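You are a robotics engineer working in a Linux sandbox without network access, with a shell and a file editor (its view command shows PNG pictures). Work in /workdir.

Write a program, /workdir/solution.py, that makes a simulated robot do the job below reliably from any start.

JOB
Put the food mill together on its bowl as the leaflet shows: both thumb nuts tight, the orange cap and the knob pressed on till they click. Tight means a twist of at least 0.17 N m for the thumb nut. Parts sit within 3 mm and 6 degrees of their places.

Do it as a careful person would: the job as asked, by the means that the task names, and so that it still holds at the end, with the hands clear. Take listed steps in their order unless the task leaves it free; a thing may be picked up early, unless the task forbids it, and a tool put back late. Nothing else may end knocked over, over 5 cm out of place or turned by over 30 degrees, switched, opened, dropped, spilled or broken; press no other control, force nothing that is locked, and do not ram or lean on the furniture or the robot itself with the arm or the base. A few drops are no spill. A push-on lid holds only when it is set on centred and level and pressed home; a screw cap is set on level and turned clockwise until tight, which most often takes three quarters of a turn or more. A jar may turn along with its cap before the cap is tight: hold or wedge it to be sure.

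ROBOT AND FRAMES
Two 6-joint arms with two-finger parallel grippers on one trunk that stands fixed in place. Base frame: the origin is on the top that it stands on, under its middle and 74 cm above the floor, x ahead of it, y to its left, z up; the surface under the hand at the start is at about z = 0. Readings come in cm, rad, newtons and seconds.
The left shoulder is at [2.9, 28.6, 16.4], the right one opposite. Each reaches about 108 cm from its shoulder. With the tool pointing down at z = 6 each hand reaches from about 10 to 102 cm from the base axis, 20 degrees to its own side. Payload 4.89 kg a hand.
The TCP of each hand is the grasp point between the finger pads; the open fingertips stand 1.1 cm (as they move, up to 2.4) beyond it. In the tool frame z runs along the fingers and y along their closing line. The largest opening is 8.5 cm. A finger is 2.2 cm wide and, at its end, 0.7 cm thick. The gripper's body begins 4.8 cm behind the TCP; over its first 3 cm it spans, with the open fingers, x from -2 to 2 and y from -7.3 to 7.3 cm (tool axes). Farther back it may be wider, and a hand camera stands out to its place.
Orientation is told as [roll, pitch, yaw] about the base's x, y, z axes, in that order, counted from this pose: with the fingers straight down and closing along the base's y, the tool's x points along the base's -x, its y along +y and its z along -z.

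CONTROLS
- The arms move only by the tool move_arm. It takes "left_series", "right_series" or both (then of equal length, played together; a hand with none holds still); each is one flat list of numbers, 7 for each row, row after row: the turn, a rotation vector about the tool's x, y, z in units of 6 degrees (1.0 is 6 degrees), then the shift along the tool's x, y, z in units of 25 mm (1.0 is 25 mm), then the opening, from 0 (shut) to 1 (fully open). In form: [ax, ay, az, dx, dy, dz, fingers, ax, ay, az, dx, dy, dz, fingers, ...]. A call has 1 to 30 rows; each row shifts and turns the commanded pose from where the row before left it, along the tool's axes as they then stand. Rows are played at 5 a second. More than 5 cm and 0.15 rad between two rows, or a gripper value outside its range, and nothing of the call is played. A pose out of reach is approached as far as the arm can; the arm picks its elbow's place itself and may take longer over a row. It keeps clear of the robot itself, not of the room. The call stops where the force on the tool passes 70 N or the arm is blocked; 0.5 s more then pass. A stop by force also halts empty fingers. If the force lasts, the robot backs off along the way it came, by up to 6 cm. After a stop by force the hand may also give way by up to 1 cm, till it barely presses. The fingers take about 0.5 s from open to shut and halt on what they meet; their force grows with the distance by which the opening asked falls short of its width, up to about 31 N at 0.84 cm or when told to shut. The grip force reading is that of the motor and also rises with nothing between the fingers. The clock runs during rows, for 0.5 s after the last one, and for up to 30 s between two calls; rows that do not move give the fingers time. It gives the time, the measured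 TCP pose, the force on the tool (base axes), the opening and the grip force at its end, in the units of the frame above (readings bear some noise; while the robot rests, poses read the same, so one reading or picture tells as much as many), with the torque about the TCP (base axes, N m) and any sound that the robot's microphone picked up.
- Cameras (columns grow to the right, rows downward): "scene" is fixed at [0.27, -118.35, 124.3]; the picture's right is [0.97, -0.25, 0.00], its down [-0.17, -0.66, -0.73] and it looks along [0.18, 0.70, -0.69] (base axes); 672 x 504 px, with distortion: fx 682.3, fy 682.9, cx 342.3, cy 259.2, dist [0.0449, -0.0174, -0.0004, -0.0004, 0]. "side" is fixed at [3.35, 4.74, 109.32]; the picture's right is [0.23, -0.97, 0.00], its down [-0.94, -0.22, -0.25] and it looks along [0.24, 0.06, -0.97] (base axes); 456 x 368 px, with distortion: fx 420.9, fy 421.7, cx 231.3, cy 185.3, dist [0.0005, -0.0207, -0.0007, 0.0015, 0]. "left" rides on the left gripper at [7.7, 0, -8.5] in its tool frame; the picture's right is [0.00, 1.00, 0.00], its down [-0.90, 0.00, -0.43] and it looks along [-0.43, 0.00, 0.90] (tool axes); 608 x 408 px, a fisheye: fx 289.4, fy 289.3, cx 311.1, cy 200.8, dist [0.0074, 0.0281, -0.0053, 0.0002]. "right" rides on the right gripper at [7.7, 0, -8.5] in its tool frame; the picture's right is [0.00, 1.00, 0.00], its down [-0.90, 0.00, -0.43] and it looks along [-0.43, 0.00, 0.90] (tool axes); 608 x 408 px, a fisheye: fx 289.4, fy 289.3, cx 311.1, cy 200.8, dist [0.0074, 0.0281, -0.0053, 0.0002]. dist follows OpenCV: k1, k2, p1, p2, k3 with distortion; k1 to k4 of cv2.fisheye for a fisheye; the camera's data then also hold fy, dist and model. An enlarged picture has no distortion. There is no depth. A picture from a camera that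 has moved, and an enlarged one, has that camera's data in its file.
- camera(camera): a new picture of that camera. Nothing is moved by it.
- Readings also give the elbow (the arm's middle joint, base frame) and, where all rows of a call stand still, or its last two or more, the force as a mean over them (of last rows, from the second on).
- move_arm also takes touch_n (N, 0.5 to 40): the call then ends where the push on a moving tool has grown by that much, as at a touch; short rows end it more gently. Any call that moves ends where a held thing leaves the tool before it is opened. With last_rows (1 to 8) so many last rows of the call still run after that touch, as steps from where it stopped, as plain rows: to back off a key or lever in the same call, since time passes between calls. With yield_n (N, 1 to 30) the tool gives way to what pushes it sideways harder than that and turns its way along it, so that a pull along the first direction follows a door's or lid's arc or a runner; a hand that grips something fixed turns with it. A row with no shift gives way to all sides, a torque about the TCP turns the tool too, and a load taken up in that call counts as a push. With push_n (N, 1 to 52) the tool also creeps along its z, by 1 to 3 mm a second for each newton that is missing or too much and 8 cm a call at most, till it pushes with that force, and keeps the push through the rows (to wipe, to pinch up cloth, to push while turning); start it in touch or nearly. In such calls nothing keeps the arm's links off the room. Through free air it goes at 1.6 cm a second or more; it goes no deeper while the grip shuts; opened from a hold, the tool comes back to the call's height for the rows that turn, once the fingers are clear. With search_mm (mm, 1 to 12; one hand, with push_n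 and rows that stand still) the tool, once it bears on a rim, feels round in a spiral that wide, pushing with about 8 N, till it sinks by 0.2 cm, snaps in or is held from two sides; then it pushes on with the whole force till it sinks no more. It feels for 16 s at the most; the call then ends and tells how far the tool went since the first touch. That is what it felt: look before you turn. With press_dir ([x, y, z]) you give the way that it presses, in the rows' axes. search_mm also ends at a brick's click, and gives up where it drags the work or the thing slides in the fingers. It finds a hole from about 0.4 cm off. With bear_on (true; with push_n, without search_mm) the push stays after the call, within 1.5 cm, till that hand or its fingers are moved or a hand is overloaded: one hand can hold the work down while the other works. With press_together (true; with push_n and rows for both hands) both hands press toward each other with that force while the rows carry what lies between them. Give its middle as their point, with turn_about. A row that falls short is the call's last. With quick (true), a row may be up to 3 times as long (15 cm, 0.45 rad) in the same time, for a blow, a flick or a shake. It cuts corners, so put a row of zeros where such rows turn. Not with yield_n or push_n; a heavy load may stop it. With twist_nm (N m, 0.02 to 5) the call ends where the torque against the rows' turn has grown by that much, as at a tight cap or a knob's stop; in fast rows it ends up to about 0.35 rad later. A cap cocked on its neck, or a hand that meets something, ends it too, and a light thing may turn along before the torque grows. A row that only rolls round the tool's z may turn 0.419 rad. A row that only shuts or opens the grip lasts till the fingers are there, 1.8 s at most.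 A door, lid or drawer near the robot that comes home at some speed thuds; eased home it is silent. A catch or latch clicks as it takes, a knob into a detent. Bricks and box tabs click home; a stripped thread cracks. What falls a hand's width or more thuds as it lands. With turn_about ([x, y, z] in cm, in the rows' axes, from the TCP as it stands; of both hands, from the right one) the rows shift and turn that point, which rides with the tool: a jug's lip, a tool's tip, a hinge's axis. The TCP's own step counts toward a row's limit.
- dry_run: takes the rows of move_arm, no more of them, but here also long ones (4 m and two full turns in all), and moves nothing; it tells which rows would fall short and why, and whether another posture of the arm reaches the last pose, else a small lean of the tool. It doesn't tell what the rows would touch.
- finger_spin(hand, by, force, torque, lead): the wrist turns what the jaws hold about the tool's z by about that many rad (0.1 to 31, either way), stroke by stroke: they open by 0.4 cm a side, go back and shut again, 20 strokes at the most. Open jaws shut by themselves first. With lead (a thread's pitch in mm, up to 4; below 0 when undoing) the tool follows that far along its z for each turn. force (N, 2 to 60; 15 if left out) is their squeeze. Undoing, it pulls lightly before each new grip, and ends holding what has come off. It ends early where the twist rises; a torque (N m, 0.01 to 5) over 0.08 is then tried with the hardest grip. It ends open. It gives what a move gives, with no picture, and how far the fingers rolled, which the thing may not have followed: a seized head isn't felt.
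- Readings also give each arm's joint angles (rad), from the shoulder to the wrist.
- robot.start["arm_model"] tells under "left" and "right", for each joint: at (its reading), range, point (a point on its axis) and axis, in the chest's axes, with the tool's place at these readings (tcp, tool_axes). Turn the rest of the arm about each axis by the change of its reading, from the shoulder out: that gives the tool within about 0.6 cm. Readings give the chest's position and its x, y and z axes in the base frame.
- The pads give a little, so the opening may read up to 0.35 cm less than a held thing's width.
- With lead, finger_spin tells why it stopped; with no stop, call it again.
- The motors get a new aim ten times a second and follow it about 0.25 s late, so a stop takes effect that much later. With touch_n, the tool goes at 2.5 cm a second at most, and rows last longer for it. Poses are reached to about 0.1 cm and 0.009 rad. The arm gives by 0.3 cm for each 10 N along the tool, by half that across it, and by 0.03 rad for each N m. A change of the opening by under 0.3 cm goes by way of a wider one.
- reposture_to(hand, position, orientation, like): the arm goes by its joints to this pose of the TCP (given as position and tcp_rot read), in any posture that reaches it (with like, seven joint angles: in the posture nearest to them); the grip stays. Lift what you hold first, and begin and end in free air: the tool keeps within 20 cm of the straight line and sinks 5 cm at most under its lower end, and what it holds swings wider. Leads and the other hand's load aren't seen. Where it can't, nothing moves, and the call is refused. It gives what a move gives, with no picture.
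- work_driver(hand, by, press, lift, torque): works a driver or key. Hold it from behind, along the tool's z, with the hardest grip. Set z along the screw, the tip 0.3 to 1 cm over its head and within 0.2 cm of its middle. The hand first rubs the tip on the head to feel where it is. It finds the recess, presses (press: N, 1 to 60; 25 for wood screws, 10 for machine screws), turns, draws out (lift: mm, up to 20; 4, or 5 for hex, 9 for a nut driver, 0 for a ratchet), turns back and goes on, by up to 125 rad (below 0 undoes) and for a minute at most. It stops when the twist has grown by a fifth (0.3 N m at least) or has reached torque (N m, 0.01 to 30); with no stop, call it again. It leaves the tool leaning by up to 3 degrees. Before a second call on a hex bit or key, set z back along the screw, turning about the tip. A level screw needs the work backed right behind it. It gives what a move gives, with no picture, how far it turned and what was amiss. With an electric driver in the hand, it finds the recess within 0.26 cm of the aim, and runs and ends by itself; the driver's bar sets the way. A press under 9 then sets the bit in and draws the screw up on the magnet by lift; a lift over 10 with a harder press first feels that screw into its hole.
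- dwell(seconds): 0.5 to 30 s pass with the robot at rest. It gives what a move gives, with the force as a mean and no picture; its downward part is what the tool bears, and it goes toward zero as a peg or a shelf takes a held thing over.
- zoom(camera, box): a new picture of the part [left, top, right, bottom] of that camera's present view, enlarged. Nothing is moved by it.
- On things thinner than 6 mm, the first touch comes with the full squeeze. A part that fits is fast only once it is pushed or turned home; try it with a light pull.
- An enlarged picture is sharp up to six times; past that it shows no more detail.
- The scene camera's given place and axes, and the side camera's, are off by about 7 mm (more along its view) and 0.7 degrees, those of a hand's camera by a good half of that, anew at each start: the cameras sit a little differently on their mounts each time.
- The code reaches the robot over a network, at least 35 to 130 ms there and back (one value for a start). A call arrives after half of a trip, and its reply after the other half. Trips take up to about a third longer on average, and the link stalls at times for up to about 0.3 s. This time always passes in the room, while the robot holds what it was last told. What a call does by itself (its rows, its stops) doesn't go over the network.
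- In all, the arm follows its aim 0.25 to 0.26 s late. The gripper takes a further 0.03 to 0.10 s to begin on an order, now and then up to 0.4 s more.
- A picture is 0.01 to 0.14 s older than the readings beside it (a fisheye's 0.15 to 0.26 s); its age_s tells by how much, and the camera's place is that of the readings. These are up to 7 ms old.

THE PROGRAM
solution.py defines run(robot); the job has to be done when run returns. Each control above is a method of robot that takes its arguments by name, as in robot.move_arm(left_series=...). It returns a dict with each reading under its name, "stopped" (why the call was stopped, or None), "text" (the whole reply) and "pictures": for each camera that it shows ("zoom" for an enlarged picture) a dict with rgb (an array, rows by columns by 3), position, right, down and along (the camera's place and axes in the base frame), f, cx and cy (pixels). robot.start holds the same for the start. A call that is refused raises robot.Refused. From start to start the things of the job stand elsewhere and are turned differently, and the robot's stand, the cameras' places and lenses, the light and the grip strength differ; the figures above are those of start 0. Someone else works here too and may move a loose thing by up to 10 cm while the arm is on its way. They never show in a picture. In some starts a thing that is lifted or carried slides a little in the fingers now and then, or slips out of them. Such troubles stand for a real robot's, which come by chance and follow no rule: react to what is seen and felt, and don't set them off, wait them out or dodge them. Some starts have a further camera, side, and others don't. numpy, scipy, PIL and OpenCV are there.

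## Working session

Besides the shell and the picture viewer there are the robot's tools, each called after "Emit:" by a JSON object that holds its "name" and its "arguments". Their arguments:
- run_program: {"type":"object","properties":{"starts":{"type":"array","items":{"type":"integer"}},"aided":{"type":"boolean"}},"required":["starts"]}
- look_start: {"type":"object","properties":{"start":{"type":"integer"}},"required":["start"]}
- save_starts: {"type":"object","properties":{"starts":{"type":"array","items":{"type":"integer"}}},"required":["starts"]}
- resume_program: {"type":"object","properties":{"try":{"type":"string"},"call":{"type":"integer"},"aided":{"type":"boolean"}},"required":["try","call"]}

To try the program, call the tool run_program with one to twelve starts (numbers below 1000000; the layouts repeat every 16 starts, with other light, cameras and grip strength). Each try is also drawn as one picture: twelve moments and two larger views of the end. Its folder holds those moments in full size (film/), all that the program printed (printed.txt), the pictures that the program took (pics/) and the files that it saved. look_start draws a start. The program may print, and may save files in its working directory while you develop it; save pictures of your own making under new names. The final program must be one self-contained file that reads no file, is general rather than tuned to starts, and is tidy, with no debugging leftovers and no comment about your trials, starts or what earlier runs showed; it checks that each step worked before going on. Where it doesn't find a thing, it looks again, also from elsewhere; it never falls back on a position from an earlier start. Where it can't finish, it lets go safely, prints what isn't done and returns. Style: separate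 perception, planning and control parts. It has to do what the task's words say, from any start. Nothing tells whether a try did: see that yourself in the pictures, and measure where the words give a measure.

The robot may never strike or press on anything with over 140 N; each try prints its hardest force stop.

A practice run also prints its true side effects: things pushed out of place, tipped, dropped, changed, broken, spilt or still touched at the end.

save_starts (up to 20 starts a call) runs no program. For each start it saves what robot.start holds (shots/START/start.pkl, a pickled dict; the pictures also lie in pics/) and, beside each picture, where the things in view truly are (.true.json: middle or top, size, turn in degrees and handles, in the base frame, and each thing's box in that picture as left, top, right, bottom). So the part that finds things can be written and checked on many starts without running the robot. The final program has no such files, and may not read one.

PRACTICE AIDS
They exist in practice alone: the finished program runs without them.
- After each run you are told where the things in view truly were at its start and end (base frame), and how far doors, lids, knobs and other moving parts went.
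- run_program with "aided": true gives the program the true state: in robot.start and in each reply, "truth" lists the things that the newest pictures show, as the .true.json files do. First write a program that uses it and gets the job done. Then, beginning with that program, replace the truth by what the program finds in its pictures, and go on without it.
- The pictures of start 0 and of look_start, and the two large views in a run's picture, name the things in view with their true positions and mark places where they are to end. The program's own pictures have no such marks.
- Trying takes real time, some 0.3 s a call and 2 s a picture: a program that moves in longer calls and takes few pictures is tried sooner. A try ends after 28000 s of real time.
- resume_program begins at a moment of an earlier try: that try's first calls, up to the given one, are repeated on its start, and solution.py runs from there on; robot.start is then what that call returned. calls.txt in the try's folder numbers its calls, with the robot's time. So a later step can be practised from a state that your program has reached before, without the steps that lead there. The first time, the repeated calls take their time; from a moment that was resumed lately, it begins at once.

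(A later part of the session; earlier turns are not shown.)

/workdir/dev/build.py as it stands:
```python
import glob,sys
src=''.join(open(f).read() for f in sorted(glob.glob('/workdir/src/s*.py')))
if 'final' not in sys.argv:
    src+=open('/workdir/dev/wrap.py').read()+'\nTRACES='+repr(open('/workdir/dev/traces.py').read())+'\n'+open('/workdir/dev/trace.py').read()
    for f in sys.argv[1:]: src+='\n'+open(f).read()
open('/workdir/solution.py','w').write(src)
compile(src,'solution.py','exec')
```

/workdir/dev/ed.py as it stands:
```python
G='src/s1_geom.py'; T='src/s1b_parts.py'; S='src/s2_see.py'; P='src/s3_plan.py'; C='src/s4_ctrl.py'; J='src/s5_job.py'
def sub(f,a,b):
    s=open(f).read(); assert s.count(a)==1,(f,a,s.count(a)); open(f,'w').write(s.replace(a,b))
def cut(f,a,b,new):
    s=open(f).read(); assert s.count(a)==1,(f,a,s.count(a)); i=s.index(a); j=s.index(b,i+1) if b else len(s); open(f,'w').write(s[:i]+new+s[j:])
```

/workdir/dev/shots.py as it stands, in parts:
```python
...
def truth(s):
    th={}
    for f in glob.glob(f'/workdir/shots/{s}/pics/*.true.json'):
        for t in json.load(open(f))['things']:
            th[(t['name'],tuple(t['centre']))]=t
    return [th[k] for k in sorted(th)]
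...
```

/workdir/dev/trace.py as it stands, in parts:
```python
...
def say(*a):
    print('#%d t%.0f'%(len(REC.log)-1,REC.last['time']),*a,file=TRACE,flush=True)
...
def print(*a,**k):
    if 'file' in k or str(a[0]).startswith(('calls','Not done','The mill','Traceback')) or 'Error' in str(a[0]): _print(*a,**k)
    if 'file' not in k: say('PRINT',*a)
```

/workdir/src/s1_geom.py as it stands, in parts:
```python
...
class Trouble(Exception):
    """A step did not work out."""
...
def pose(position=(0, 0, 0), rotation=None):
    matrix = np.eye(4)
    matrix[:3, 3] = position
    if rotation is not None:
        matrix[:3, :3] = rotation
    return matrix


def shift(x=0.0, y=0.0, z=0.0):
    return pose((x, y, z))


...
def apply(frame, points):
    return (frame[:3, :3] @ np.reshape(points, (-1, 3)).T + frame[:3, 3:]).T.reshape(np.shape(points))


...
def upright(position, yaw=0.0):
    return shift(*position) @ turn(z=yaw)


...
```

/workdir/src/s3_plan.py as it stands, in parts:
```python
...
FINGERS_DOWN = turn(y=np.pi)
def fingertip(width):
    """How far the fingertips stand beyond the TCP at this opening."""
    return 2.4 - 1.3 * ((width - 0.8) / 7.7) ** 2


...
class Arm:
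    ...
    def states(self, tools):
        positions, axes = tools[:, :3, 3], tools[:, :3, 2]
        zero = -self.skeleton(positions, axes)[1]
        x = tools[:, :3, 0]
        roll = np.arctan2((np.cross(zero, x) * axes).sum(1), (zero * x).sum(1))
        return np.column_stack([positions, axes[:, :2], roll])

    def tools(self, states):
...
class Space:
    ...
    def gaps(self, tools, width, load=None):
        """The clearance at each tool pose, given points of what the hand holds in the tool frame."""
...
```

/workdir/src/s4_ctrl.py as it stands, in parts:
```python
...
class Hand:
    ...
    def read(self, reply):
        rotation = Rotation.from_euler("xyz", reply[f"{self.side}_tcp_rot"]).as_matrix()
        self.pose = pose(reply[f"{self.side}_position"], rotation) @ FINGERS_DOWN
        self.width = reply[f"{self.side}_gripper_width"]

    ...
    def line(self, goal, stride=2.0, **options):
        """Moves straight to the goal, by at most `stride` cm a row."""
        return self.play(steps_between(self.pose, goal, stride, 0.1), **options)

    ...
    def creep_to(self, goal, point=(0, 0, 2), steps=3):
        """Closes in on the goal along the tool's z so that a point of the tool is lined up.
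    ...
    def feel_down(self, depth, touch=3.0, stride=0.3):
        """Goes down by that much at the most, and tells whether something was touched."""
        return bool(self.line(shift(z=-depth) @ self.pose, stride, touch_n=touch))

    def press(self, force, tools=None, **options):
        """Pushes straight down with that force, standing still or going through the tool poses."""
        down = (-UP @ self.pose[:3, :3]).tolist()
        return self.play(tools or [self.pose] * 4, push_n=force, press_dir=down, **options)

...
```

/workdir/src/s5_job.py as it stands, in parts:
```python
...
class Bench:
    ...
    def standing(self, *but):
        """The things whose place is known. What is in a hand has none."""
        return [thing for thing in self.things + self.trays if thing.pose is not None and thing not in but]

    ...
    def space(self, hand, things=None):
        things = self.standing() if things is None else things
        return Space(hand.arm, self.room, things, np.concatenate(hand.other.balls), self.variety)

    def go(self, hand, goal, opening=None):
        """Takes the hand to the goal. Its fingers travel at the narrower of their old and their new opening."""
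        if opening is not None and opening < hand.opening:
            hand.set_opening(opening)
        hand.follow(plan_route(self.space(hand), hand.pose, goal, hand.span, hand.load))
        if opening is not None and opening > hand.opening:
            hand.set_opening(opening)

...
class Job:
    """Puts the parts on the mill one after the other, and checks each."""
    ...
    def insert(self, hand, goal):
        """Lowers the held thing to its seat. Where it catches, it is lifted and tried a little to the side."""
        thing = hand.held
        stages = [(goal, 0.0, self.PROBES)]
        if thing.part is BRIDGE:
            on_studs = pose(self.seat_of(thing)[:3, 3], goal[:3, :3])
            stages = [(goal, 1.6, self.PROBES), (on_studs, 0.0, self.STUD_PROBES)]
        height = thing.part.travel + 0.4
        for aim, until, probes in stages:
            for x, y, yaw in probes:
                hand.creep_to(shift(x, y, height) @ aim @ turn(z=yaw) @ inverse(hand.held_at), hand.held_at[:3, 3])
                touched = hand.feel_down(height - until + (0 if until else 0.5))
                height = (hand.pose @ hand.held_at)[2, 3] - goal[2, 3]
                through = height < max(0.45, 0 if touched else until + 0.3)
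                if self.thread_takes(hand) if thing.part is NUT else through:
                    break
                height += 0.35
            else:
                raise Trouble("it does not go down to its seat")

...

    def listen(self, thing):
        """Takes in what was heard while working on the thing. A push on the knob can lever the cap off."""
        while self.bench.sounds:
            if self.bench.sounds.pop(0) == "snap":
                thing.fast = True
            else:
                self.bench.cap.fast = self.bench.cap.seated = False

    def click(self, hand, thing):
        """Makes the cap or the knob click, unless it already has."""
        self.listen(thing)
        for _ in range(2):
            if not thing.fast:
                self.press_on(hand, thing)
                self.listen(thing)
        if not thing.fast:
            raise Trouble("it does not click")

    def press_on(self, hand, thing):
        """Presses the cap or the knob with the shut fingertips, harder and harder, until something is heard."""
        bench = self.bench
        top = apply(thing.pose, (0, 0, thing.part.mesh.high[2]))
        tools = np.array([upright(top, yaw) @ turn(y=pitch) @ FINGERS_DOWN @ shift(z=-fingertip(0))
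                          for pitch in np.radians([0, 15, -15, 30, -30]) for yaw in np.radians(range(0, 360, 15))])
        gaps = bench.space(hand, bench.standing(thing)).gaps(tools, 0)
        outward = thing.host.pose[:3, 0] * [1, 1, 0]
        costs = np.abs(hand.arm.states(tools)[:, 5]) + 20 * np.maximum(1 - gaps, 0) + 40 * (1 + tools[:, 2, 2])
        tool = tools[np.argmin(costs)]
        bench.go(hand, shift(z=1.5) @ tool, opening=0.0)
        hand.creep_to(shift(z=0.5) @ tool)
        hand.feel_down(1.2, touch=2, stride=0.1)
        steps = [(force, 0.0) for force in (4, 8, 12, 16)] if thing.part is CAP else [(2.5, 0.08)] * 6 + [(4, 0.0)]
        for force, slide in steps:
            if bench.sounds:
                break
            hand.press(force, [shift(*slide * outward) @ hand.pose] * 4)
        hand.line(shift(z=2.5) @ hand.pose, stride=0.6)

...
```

```bash
cd /workdir; cat > /tmp/e.py <<'E'
exec(open('dev/ed.py').read())
sub(J,'''                through = height < max(0.45, 0 if touched else until + 0.3)
''','''                through = height < max(0.45, 0 if touched else until + 0.3) or "snap" in self.bench.sounds
''')
cut(J,'''    def listen(self, thing):''','''    def press_on(self''','''    def listen(self, thing):
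        """Takes in what was heard while working on the thing.

        A pop is first put down to the cap, which a push on the knob can lever off.
        """
        bench, cap, knob = self.bench, self.bench.cap, self.bench.knob
        while bench.sounds:
            if bench.sounds.pop(0) == "snap":
                (cap if thing.fast else thing).fast = True
            else:
                popped = cap if cap.fast else knob
                popped.fast = popped.seated = False

    def click(self, hand, thing):
        """Makes the cap or the knob click, unless it already has."""
        knob = self.bench.knob
        self.listen(thing)
        for _ in range(2):
            if not thing.fast:
                self.press_on(hand, thing)
                self.listen(thing)
        if not thing.fast and knob.fast:  # the cap has no click left to give, so the pop was the knob's
            thing.fast, knob.fast, knob.seated = True, False, False
        if not thing.fast:
            raise Trouble("it does not click")

''')
E
python3 /tmp/e.py; cat dev/traces.py | head -30; cat > dev/pop.py <<'E'

# ---- practice harness: makes the cap or the knob pop ----
_click=Job.click; _insert=Job.insert
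def _mode(j): return int(round(abs(j.bench.trays[0].pose[1,3])))%3
def click(j,hand,thing):
    _click(j,hand,thing); b=j.bench
    if thing is b.knob and _mode(j)==0 and not j.__dict__.get('popped'):
        j.popped=True; say('LEVER')
        top=apply(thing.pose,(0,0,3.3)); tools=np.array([upright(top,y)@FINGERS_DOWN@shift(z=-fingertip(0)) for y in np.radians(range(0,360,15))])
        tool=tools[np.argmin(np.abs(hand.arm.states(tools)[:,5])+20*np.maximum(1-b.space(hand,b.standing(thing)).gaps(tools,0),0))]
        b.go(hand,shift(z=1.5)@tool,opening=0.); hand.creep_to(shift(z=.5)@tool); hand.feel_down(1.2,touch=2,stride=.1)
        for f in (6,10,14,18,22,26):
            if not b.sounds: hand.press(f)
        hand.line(shift(z=2.5)@hand.pose,stride=.6); j.listen(thing)
def insert(j,hand,goal):
    _insert(j,hand,goal); b=j.bench
    if hand.held is b.knob and _mode(j) and not j.__dict__.get('popped'):
        j.popped=True; say('PULL',_mode(j))
        for rep in range(_mode(j)):
            for f in (3,5,8,12,16):
                if b.sounds[-1:]!=['snap']: hand.press(f)
            if rep==0: hand.line(shift(z=1.0)@hand.pose,stride=.2); hand.feel_down(.6)
Job.click=click; Job.insert=insert
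E
python3 dev/build.py dev/pop.py; python3 -c "
import sys; sys.path.insert(0,'dev'); import shots
print([(s,[round(abs(t['centre'][1]),1) for t in shots.truth(s) if t['name']=='hopper tray']) for s in range(16)])"
```

```text
def F(h): return 'F%s'%np.round(REC.last[h.side+'_wrist_force'],1)
traced(Bench,'calibrate',lambda b,h,v:err(inverse(CAMERA_MOUNT)@h.optics.mount)+' '+thing_state(b.bowl))
traced(Bench,'take_stock',lambda b,*a:'room %.1f %.1f %.1f\n    '%(b.room.back,b.room.left,b.room.right)+'\n    '.join(thing_state(t) for t in b.things+b.trays),True)
traced(Bench,'locate',lambda b,h,t:thing_state(t))
traced(Bench,'glance',lambda b,h,p,**k:thing_state(b.hopper))
traced(Bench,'refit',lambda b,t,*a,**k:t.part.name+' was '+vs_truth(t.part,t.pose))
traced(Bench,'follow_trays',lambda b,*a:' | '.join(vs_truth(t.part,t.pose).split('yaw',1)[-1] for t in b.trays))
traced(Bench,'follow_crank',lambda b,*a:thing_state(b.crank))
traced(Bench,'inspect',lambda b,h,*ts:' | '.join(thing_state(t) for t in {b.hopper,*ts}))
traced(Handling,'pick',lambda s,h,t,*a:load_state(h),True)
traced(Handling,'watch_load',lambda h:load_state(h))
traced(Handling,'set_down',None,True)
traced(Job,'choose_layout',lambda j:'%s %.0f'%(j.holder.side,np.degrees(j.mill_yaw)))
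traced(Job,'put_on',None,True)
traced(Job,'hold_handle',lambda j:'w%.2f %s %s'%(j.holder.width,F(j.holder),thing_state(j.bench.hopper)))
traced(Job,'line_up',lambda j,h,g:load_state(h))
traced(Job,'insert',lambda j,h,g:load_state(h))
traced(Job,'thread_takes')
traced(Job,'press_on',None,True)
traced(Job,'return_to')
traced(Job,'free_hands',None,True)
traced(Job,'check',lambda j,h,*ts:' | '.join(err(inverse(t.host.pose@t.seat)@t.pose) for t in ts))
traced(Hand,'feel_down',lambda h,*a,**k:'z%.2f %s '%(h.pose[2,3],F(h))+(show(h.pose@h.held_at) if h.held else '')+' '+' '.join(h.sounds))
traced(Hand,'press',lambda h,*a,**k:'z%.2f %s '%(h.pose[2,3],F(h))+' '.join(h.sounds))
traced(Hand,'spin',lambda h,*a,**k:'z%.2f %s'%(h.pose[2,3],REC.last.get('fingers rolled')))
traced(Job,'dig_out',None,True)
traced(Job,'choose_place_aside',lambda j,t:'from '+show(j.bench.hopper.pose))
traced(Job,'slide_mill',lambda j,g:thing_state(j.bench.hopper),True)
[(0, [33.7]), (1, [34.3]), (2, [41.3]), (3, [39.2]), (4, [42.8]), (5, [36.5]), (6, [32.9]), (7, [32.1]), (8, [41.0]), (9, []), (10, [35.0]), (11, [27.5]), (12, [41.3]), (13, [34.2]), (14, [22.3]), (15, [36.9])]
```

```bash
cd /workdir; ls; ls runs | tail -5; wc -l src/*.py solution.py; cat dev/pop.py; cat dev/build.py
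```

```text
dev
pics
runs
shots
solution.py
src
src_bak_029
src_bak_038
start0
v
038_start95
038_start96
038_start97
038_start98
038_start99
   201 src/s1_geom.py
   161 src/s1b_parts.py
   493 src/s2_see.py
   523 src/s3_plan.py
   160 src/s4_ctrl.py
   808 src/s5_job.py
  2448 solution.py
  4794 total

# ---- practice harness: makes the cap or the knob pop ----
_click=Job.click; _insert=Job.insert
def _mode(j): return int(round(abs(j.bench.trays[0].pose[1,3])))%3
def click(j,hand,thing):
    _click(j,hand,thing); b=j.bench
    if thing is b.knob and _mode(j)==0 and not j.__dict__.get('popped'):
        j.popped=True; say('LEVER')
        top=apply(thing.pose,(0,0,3.3)); tools=np.array([upright(top,y)@FINGERS_DOWN@shift(z=-fingertip(0)) for y in np.radians(range(0,360,15))])
        tool=tools[np.argmin(np.abs(hand.arm.states(tools)[:,5])+20*np.maximum(1-b.space(hand,b.standing(thing)).gaps(tools,0),0))]
        b.go(hand,shift(z=1.5)@tool,opening=0.); hand.creep_to(shift(z=.5)@tool); hand.feel_down(1.2,touch=2,stride=.1)
        for f in (6,10,14,18,22,26):
            if not b.sounds: hand.press(f)
        hand.line(shift(z=2.5)@hand.pose,stride=.6); j.listen(thing)
def insert(j,hand,goal):
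    _insert(j,hand,goal); b=j.bench
    if hand.held is b.knob and _mode(j) and not j.__dict__.get('popped'):
        j.popped=True; say('PULL',_mode(j))
        for rep in range(_mode(j)):
            for f in (3,5,8,12,16):
                if b.sounds[-1:]!=['snap']: hand.press(f)
            if rep==0: hand.line(shift(z=1.0)@hand.pose,stride=.2); hand.feel_down(.6)
Job.click=click; Job.insert=insert
import glob,sys
src=''.join(open(f).read() for f in sorted(glob.glob('/workdir/src/s*.py')))
if 'final' not in sys.argv:
    src+=open('/workdir/dev/wrap.py').read()+'\nTRACES='+repr(open('/workdir/dev/traces.py').read())+'\n'+open('/workdir/dev/trace.py').read()
    for f in sys.argv[1:]: src+='\n'+open(f).read()
open('/workdir/solution.py','w').write(src)
compile(src,'solution.py','exec')
```

```bash
cd /workdir; diff -u src_bak_038/s5_job.py src/s5_job.py; diff -u src_bak_038/s4_ctrl.py src/s4_ctrl.py; for f in s1_geom s1b_parts s2_see s3_plan; do diff -q src_bak_038/$f.py src/$f.py; done
```

```text
--- src_bak_038/s5_job.py	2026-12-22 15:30:46.793166009 +0000
+++ src/s5_job.py	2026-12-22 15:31:33.364945963 +0000
@@ -698,7 +698,7 @@
                 hand.creep_to(shift(x, y, height) @ aim @ turn(z=yaw) @ inverse(hand.held_at), hand.held_at[:3, 3])
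                 touched = hand.feel_down(height - until + (0 if until else 0.5))
                 height = (hand.pose @ hand.held_at)[2, 3] - goal[2, 3]
-                through = height < max(0.45, 0 if touched else until + 0.3)
+                through = height < max(0.45, 0 if touched else until + 0.3) or "snap" in self.bench.sounds
                 if self.thread_takes(hand) if thing.part is NUT else through:
                     break
                 height += 0.35
@@ -725,20 +725,28 @@
         hand.line(hand.pose @ shift(z=-stand_off(NUT)))
 
     def listen(self, thing):
-        """Takes in what was heard while working on the thing. A push on the knob can lever the cap off."""
-        while self.bench.sounds:
-            if self.bench.sounds.pop(0) == "snap":
-                thing.fast = True
+        """Takes in what was heard while working on the thing.
+
+        A pop is first put down to the cap, which a push on the knob can lever off.
+        """
+        bench, cap, knob = self.bench, self.bench.cap, self.bench.knob
+        while bench.sounds:
+            if bench.sounds.pop(0) == "snap":
+                (cap if thing.fast else thing).fast = True
             else:
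-                self.bench.cap.fast = self.bench.cap.seated = False
+                popped = cap if cap.fast else knob
+                popped.fast = popped.seated = False
 
     def click(self, hand, thing):
         """Makes the cap or the knob click, unless it already has."""
+        knob = self.bench.knob
         self.listen(thing)
         for _ in range(2):
             if not thing.fast:
                 self.press_on(hand, thing)
                 self.listen(thing)
+        if not thing.fast and knob.fast:  # the cap has no click left to give, so the pop was the knob's
+            thing.fast, knob.fast, knob.seated = True, False, False
         if not thing.fast:
             raise Trouble("it does not click")
 
```

```bash
cd /workdir; cat src/s5_job.py | sed -n 1,420p
```

```text
# =============================================================================
# The job: keeping track of the bench, handling parts and assembling the mill
# =============================================================================

class Bench:
    """What is known of the bench, and the moves and pictures that keep it fresh."""

    SURVEY_X, SURVEY_Z, PARKING_Y = 27.0, 30.0, 37.0
    GOOD_SHARE = 0.45

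    def __init__(self, robot):
        self.sounds = []
        self.hands = self.left, self.right = [Hand(robot, side, self.sounds) for side in ("left", "right")]
        self.left.other, self.right.other = self.right, self.left
        self.room = Room()
        self.things = mill_things()
        self.bowl, self.hopper, *_, self.crank, self.cap, self.knob = self.things
        self.trays = [Thing(part) for part in TRAYS]
        self.variety = 0.0

    def standing(self, *but):
        """The things whose place is known. What is in a hand has none."""
        return [thing for thing in self.things + self.trays if thing.pose is not None and thing not in but]

    @property
    def mounted(self):
        """Whether the hopper is on the bowl."""
        return self.hopper.pose is not None and self.hopper.raised

    def on_mill(self, thing):
        return self.mounted and thing.pose is not None and (thing is self.bowl or thing.raised)

    @property
    def mill(self):
        """The bowl and all that it carries."""
        return [thing for thing in self.things if self.on_mill(thing)]

    def space(self, hand, things=None):
        things = self.standing() if things is None else things
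        return Space(hand.arm, self.room, things, np.concatenate(hand.other.balls), self.variety)

    def go(self, hand, goal, opening=None):
        """Takes the hand to the goal. Its fingers travel at the narrower of their old and their new opening."""
        if opening is not None and opening < hand.opening:
            hand.set_opening(opening)
        hand.follow(plan_route(self.space(hand), hand.pose, goal, hand.span, hand.load))
        if opening is not None and opening > hand.opening:
            hand.set_opening(opening)

    def parking(self, hand):
        return shift(self.SURVEY_X, np.sign(hand.arm.base[1]) * self.PARKING_Y, self.SURVEY_Z) @ FINGERS_DOWN

    def park(self, hand):
        if not np.allclose(hand.pose, self.parking(hand), atol=0.3):
            self.go(hand, self.parking(hand))

    def views_of(self, hand, point, size, tilts, margin=1.0):
        """Goes round the point and yields a picture of it from each slant."""
        eyes = []
        for tilt in tilts:
            self.go(hand, plan_viewpoint(self.space(hand), hand.pose, point, size, tilt, hand.span, hand.load, eyes))
            view = hand.look(point, 1.05 * size + margin)
            eyes.append(view.eye)
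            yield view

    def overview(self):
        """Wide pictures of the whole bench, from two places for each hand."""
        views = []
        for hand in self.hands:
            self.park(hand)
        for hand in self.hands:
            hand.set_opening(FULL_OPENING)
            side = np.sign(hand.arm.base[1])
            views.append(hand.look((24, side * (self.PARKING_Y + 22), 0), 22))
            for y in (side * self.PARKING_Y, side * 12):
                self.go(hand, shift(self.SURVEY_X, y, self.SURVEY_Z) @ FINGERS_DOWN)
                views += [hand.look((19, y, 0), 20), hand.look((44, y, 0), 24, pause=0)]
            self.park(hand)
        return views

    def look_about(self):
        """Yields pairs of slanting pictures of one part of the bench after the other."""
        for x, y in itertools.product((self.room.back - 28, 22), (-28, -4, 20, 44)):
            hand = self.left if y > 0 else self.right
            self.park(hand.other)
            try:
                yield list(self.views_of(hand, np.array([x, y, 0.0]), 14, (0.3, 0.7)))
            except Trouble:
                continue

    def get_bearings(self):
        """Measures the room, calibrates both cameras on the bowl and finds all things."""
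        for hand in self.hands:
            hand.line(shift(x=min(self.SURVEY_X - hand.pose[0, 3], 0)) @ hand.pose, stride=4)
        views = self.overview()
        for hand in self.hands:
            hand.optics.balance([view for view in views if view.optics is hand.optics])
        self.room.measure(views)
        for hand in self.hands:
            self.calibrate(hand, views)
            self.park(hand)
        self.room.measure(views)
        self.take_stock(views)

    def calibrate(self, hand, overview):
        singles = ([view] for view in sorted(overview, key=lambda view: abs(view.eye[1])))
        for views in itertools.chain(singles, self.look_about()):
            if self.bowl.pose is None:
                Search(views[:1], self.room).find([self.bowl])
            if self.bowl.pose is not None:
                self.park(hand.other)
                close = list(self.views_of(hand, self.bowl.middle, BOWL.mesh.radius, (0.2, 0.8, 0.5, 0.8)))
                mount, frame, share = fit_mount(upright([*self.bowl.pose[:2, 3], 0]), close)
                if share > 0.58:
                    hand.optics.mount, self.bowl.pose = mount, frame
                    return
                self.bowl.pose = None
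        raise Trouble("the bowl was not found")

    def take_stock(self, views):
        """Finds all loose things anew, looking again from other places for those that are missing."""
        if self.mounted:
            found = Thing(HOPPER)
            Search(views, self.room, floor=self.hopper.seat[2, 3]).find([found])
            if found.pose is not None:
                self.move_mill(found.pose)
        loose = [thing for thing in self.things + self.trays if not self.on_mill(thing)]
        Search(views, self.room, self.mill).find(loose)
        elsewhere = self.look_about()
        while missing := [thing for thing in loose if thing.pose is None and thing.part not in TRAYS]:
            more = next(elsewhere, None)
            if more is None:
                break
            Search(more, self.room, self.standing()).find(missing)
        if self.bowl.pose is not None:
            self.bowl.pose = upright([*self.bowl.middle[:2], 0])
        self.room.clutter = 0.0
        self.room.right = min(-37, *(thing.middle[1] - thing.part.mesh.radius for thing in self.standing())) - 9

    def move_mill(self, hopper_pose):
        """Takes note of where the hopper now is on the bench, and with it the bowl and all that it carries."""
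        new, old = (upright([*frame[:2, 3], 0], yaw_of(frame)) for frame in (hopper_pose, self.hopper.pose))
        for thing in self.mill:
            thing.pose = new @ inverse(old) @ thing.pose

    def locate(self, hand, thing):
        """Measures a thing from close by, and returns the pictures."""
        part = thing.part
        if self.on_mill(thing):
            return self.inspect(hand, thing)
        views = []
        for view in self.views_of(hand, thing.middle, part.mesh.radius, (0.3, 0.8), margin=1.5):
            if not views:
                self.follow_trays(hand, thing)
            views.append(view)
        others = self.standing(thing)
        search = Search(views, self.room, others, thorough=self.variety > 0)
        guesses = [thing.pose, *(frame for _, frame in search.candidates(part, thing.middle)[:1])]
        spread = np.max([*map(part.spread, guesses), [0, 0, 0, 0.05, 0.05, 0]], 0)
        frame, share = fit_best(part, guesses, views, spread, 1.0, reach=0.3 + part.mesh.radius / 12, others=others)
        if share < self.GOOD_SHARE or search.agreement(part, frame, views) < 0.4:
            raise Trouble(f"the {part.name} is no longer where it was")
        if part.underside:
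            frame = which_way_round(part, frame, views, others)
        thing.pose, thing.score = straightened(part, frame), share
        return views

    def follow_trays(self, hand, thing):
        """Measures again a tray whose rim or fittings are close to the thing."""
        for tray in self.standing(*self.things):
            cloud = tray.part.mesh.cloud
            if np.linalg.norm(apply(tray.pose, cloud[cloud[:, 2] > 1]) - thing.middle, axis=1).min() < 4:
                frame, share = self.refit(tray, hand.look(thing.middle, 16, pause=0), turning=0.01)
                if share > self.GOOD_SHARE:
                    tray.pose = frame

    def refit(self, thing, view, turning):
        """The thing's pose in this picture if it has only slid and turned a little, and how well that fits."""
        frame, shares = fit_pose(thing.part, thing.pose, [view], [0.5, 0.5, 1e-3, 1e-3, 1e-3, max(turning, 3e-4)],
                                 0.6, self.standing(thing), basis=pose(thing.pose[:3, 3]))
        return frame, shares[0]

    def bowl_is_there(self, hand):
        frame, share = self.refit(self.bowl, hand.look(self.bowl.middle, 10.5), turning=0)
        return share > 0.35 and np.linalg.norm(frame[:3, 3] - self.bowl.pose[:3, 3]) < 0.7

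    def glance(self, hand, spot, may_turn=True):
        """Follows a slight shift of the mill by a look at that spot of it. Tells whether it was seen."""
        frame, share = self.refit(self.hopper, hand.look(apply(self.hopper.pose, spot), 10.5), 0.05 * may_turn)
        if share > self.GOOD_SHARE:
            self.move_mill(frame)
        return share > self.GOOD_SHARE

    def follow_crank(self, views):
        """Takes note of which way the crank points, since it turns freely."""
        crank = self.crank
        hub = crank.pose[:3, 3]
        if self.on_mill(self.knob):
            x, y, _ = apply(inverse(crank.pose), self.knob.pose[:3, 3])
            crank.pose = swung(crank.pose, hub, np.arctan2(y, x))
            return
        guesses = [swung(crank.pose, hub, angle) for angle in sorted(np.linspace(-1.5, 1.5, 21), key=abs)]
        frame, share = fit_best(CRANK, guesses, views, [0.1, 0.1, 0.1, 0.03, 0.03, 0.1], 0.6,
                                others=self.standing(crank), basis=pose(hub))
        if share > 0.55 and abs(wrap(yaw_of(frame) - yaw_of(crank.pose))) > 0.03:
            crank.pose = swung(crank.pose, hub, yaw_of(frame) - yaw_of(crank.pose))

    def inspect(self, hand, *things):
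        """Measures the mill and these things on it, and returns the pictures."""
        hopper = self.hopper
        wide, close = [], {thing: [] for thing in things if thing is not hopper}
        for view in self.views_of(hand, apply(hopper.pose, (0, 0, 6)), 9.0, (0.35, 0.7), margin=2.0):
            wide.append(view)
            for thing in close:
                close[thing].append(hand.look(thing.middle, thing.part.mesh.radius + 1, pause=0))
        spread = HOPPER.spread(hopper.pose) * ([1, 1, 1, 5, 5, 1] if hopper in things else 1)
        guesses = [hopper.pose @ turn(z=yaw) for yaw in (0, 0.12, -0.12)]
        frame, hopper.score = fit_best(HOPPER, guesses, wide, spread, 0.6, reach=0.8, others=self.standing(hopper))
        if hopper.score < self.GOOD_SHARE:
            raise Trouble("the mill is not where it was")
        self.move_mill(frame)
        if hopper in things:
            hopper.pose, self.bowl.pose = frame, upright([*frame[:2, 3], 0])
        for thing, views in close.items():
            guesses = [shift(z=lift) @ thing.pose for lift in np.arange(0, min(thing.part.travel, 2.5), 0.6)]
            if thing is self.knob:
                guesses += [swung(thing.pose, self.crank.pose[:3, 3], angle) for angle in (0.15, -0.15, 0.3, -0.3)]
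            spread = [0.25, 0.25, 0.15, 0.03, 0.03, 0.05 if thing.part.period else 1e-4]
            frame, thing.score = fit_best(thing.part, guesses, views, spread, 0.55, others=self.standing(thing))
            thing.pose = frame if thing.score > 0.35 else None
        if self.crank.seated:
            self.follow_crank(wide)
        for thing in things:
            if thing.pose is None:
                thing.seated = False
                raise Trouble(f"the {thing.part.name} is not on the mill")
        return [*wide, *itertools.chain(*close.values())]


def straightened(part, frame):
    """The pose without its lean, if that is too slight to be measured."""
    if lean_of(frame) > 0.02 + 0.1 / part.mesh.radius:
        return frame
    middle = part.mesh.middle
    return upright(apply(frame, middle), yaw_of(frame)) @ shift(*-middle)


class Handling:
    """Picks things up, watches them in the hand and sets them down."""

    def __init__(self, bench):
        self.bench = bench

    def reach(self, hand, thing, grip, views):
        """Brings the open fingers round the thing, after a last look at it. Returns the tool's goal."""
        bench, part = self.bench, thing.form
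        bench.go(hand, thing.pose @ grip @ shift(z=-stand_off(part)), part.width + FINGER_PLAY)
        views = [*views, hand.look(thing.middle, 1.05 * part.mesh.radius + 0.8)]
        frame, shares = fit_pose(part, thing.pose, views, part.spread(thing.pose), others=bench.standing(thing))
        may_be_hidden = bench.on_mill(thing) or bench.space(hand).hides(thing.middle, part.mesh.radius, views[-1].eye)
        if shares[-1] < 0.6 * shares[:-1].mean() and not may_be_hidden:
            raise Trouble(f"the {part.name} is no longer where it was")
        thing.pose = straightened(part, frame)
        tool = thing.pose @ grip
        if hand.line(tool @ shift(z=-1), touch_n=6) or hand.line(tool, touch_n=6):
            raise Trouble(f"the fingers met something on the way to the {part.name}")
        return tool

    def pick(self, hand, thing, grip, views):
        part = thing.form
        tool = self.reach(hand, thing, grip, views)
        hand.set_opening(0)
        width = width_at(part, grip)
        if abs(hand.width - width) > 0.45 or hand.width < width / 2:
            raise Trouble(f"the fingers did not close on the {part.name}")
        lift = max(LIFT, part.travel + 1) if self.bench.on_mill(thing) else LIFT
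        along_pads = (inverse(hand.pose) @ tool)[:3, 3] * [1, 0, 1]
        hand.held, hand.held_at, hand.held_width = thing, shift(*along_pads) @ inverse(grip), hand.width
        hand.taken, thing.pose, thing.fast, thing.seated = replace(thing), None, False, False
        hand.line(shift(z=lift) @ hand.pose, stride=1)
        if self.watch_load(hand):
            sunk = hand.taken.pose[2, 3] + lift - (hand.pose @ hand.held_at)[2, 3]
            if sunk > 0.3:
                hand.line(shift(z=sunk) @ hand.pose, stride=1)

    @staticmethod
    def watch_load(hand):
        """Follows the held thing if it has slid between the pads or swung round them. Tells whether it was seen."""
        part = hand.held.part
        view = hand.look(apply(hand.pose @ hand.held_at, part.mesh.middle), 1.05 * part.mesh.radius + 1.5, at_load=True)
        closing = view.tool[:3, 1]
        down = unit(closing * closing[2] - UP)
        pads = pose(apply(view.tool, (0, 0, 1.5)), np.column_stack([np.cross(closing, down), closing, down]))
        spread = np.array([0.04, 0.04, 0.25, 0.01, 0.015, 0.015 if part.period else 1e-4])
        slides = np.arange(0, part.grip_length + 0.3, 0.4)
        leans = swings = twists = [0]
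        if part is HOPPER:
            spread = np.array([0.3, 0.3, 0.4, 0.04, 0.06, 0.06])
            leans = swings = twists = [0, 0.08, -0.08]
        elif part in (BRIDGE, CRANK, PADDLE):
            spread[4] = 0.05
            swings, twists = np.linspace(-0.36, 0.36, 9), [0, 0.14, -0.14]
        changes = np.array(list(itertools.product([0], [0], slides, leans, swings, twists)))
        changes = changes[np.argsort(np.linalg.norm(changes * [1, 1, 1, 8, 8, 16], axis=1))]
        expected, points = view.tool @ hand.held_at, part.mesh.landmarks
        guesses = (nudged(expected, change, pads) for change in changes)
        frame, share = fit_best(part, guesses, [view], spread, {HOPPER: 0.64, BRIDGE: 0.82}.get(part, 0.7), basis=pads)
        if np.linalg.norm(apply(frame, points) - apply(expected, points), axis=1).mean() < 0.2:
            return share > 0.35
        frame, share = fit_best(part, [frame], [view], spread, basis=pads)
        if share > 0.52:
            hand.held_at = inverse(view.tool) @ frame
        return share > 0.52

    @staticmethod
    def release(hand):
        thing, hand.held = hand.held, None
        thing.pose = hand.pose @ hand.held_at
        hand.set_opening(hand.width + 1.2)
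        hand.line(hand.pose @ shift(z=-stand_off(thing.part)))

    def set_down(self, hand, near, suits=lambda frame: True):
        """Lets the held thing go on a free spot of the bench near that point, if possible one that suits."""
        bench, part, grip = self.bench, hand.held.part, inverse(hand.held_at)
        space = bench.space(hand)
        options, spares = itertools.tee(goal for goal in plan_rests(space, hand.taken, grip, near)
                                        if space.gaps(shift(z=LIFT) @ goal @ grip, hand.span, hand.load)[0] > 0.1)
        goal = next(itertools.chain(filter(suits, itertools.islice(options, 90)), spares), None)
        if goal is None:
            raise Trouble(f"there is no room to set the {part.name} down")
        bench.go(hand, shift(z=LIFT) @ goal @ grip)
        hand.feel_down(LIFT + 0.3)
        self.release(hand)

    def move(self, hand, thing, views, near, suits):
        """Picks the thing up in any way and sets it down near that point. Tells whether it could be gripped."""
        transfer = plan_grip(self.bench.space(hand), thing)
        if np.isfinite(transfer.cost):
            self.pick(hand, thing, transfer.grip, views)
            self.set_down(hand, near, suits)
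        return np.isfinite(transfer.cost)

    def back_off(self, hand):
        """Takes the hand out of wherever a step has left it."""
        balls = np.concatenate([hand_balls(hand.width), as_balls(hand.load, 0.2)])
        if self.bench.space(hand).gaps_of(carried(hand.pose[None], balls)).min() > 0.8:
            return
        if hand.held:
            hand.line(shift(z=hand.held.part.travel + HOVER) @ hand.pose, stride=0.6, touch_n=10)
        else:
            if hand.width > 0.2:
                hand.set_opening(max(hand.opening, hand.width + 1.2))
            hand.line(hand.pose @ shift(z=-5), touch_n=10)


class Job:
    """Puts the parts on the mill one after the other, and checks each."""

    ATTEMPTS = 7
    ELBOW_ROOM = 17.0  # from the mill's axis, beyond which it does not hinder the gripping of a part
    SNUG, TIGHT = 0.2, 0.3  # N m, both above the 0.17 that is asked for
    STEADIED = (BRIDGE, NUT, CRANK)  # put on while the other hand holds the handle
    PROBES = [(0, 0, 0), *ring(0.12, 0, sides=5), *ring(0.24, 0, sides=9, phase=0.3)]  # along x and y, and about z
    STUD_PROBES = [PROBES[0], (0, 0, 0.014), (0, 0, -0.014), *PROBES[1:6], (0, 0, 0.028), (0, 0, -0.028), *PROBES[6:]]

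    def __init__(self, robot):
        self.bench = Bench(robot)
        self.handling = Handling(self.bench)
        self.holder = self.handle_grip = self.mill_yaw = None
        self.holding = None  # the hand that is at the handle
        self.mill_home = None  # where the hopper belongs, while the mill is slid aside

    def run(self):
        bench = self.bench
        bench.get_bearings()
        for thing in bench.things[1:]:
            self.persist(thing.part.name, partial(self.build_up_to, thing))
        self.persist("last check", self.check_all)

    def persist(self, name, step):
        """Tries a step again and again, each time with free hands, a fresh look at the bench and some variety."""
        bench = self.bench
        for attempt in range(self.ATTEMPTS):
            bench.variety = 15.0 * attempt
            try:
                if attempt:
                    self.free_hands()
                    bench.take_stock(bench.overview())
                    if bench.hopper.seated:
                        doubtful = [thing for thing in bench.mill[2:] if not thing.seated]
                        bench.inspect(self.holder.other, *doubtful)
                return step()
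            except SETBACKS as trouble:
                print(f"{name}: {trouble}")
        raise Trouble(f"gave up on the {name}")

    def free_hands(self):
        """Sets down what is held, lets go of the handle and parks both hands."""
        bench = self.bench
        for hand in bench.hands:
            if hand is not self.holding:
                with suppress(Trouble):
                    self.handling.back_off(hand)
        self.let_go_of_handle()
        for hand in bench.hands:
            if hand.held:
                self.make_way(hand)
                self.handling.set_down(hand, hand.pose[:3, 3])
        self.make_way(bench.left)
        bench.park(bench.left)

    def make_way(self, hand):
        """Parks the other hand. If this one is in its way, this one goes first."""
        try:
            self.bench.park(hand.other)
        except Trouble:
            self.bench.park(hand)
            self.bench.park(hand.other)
```

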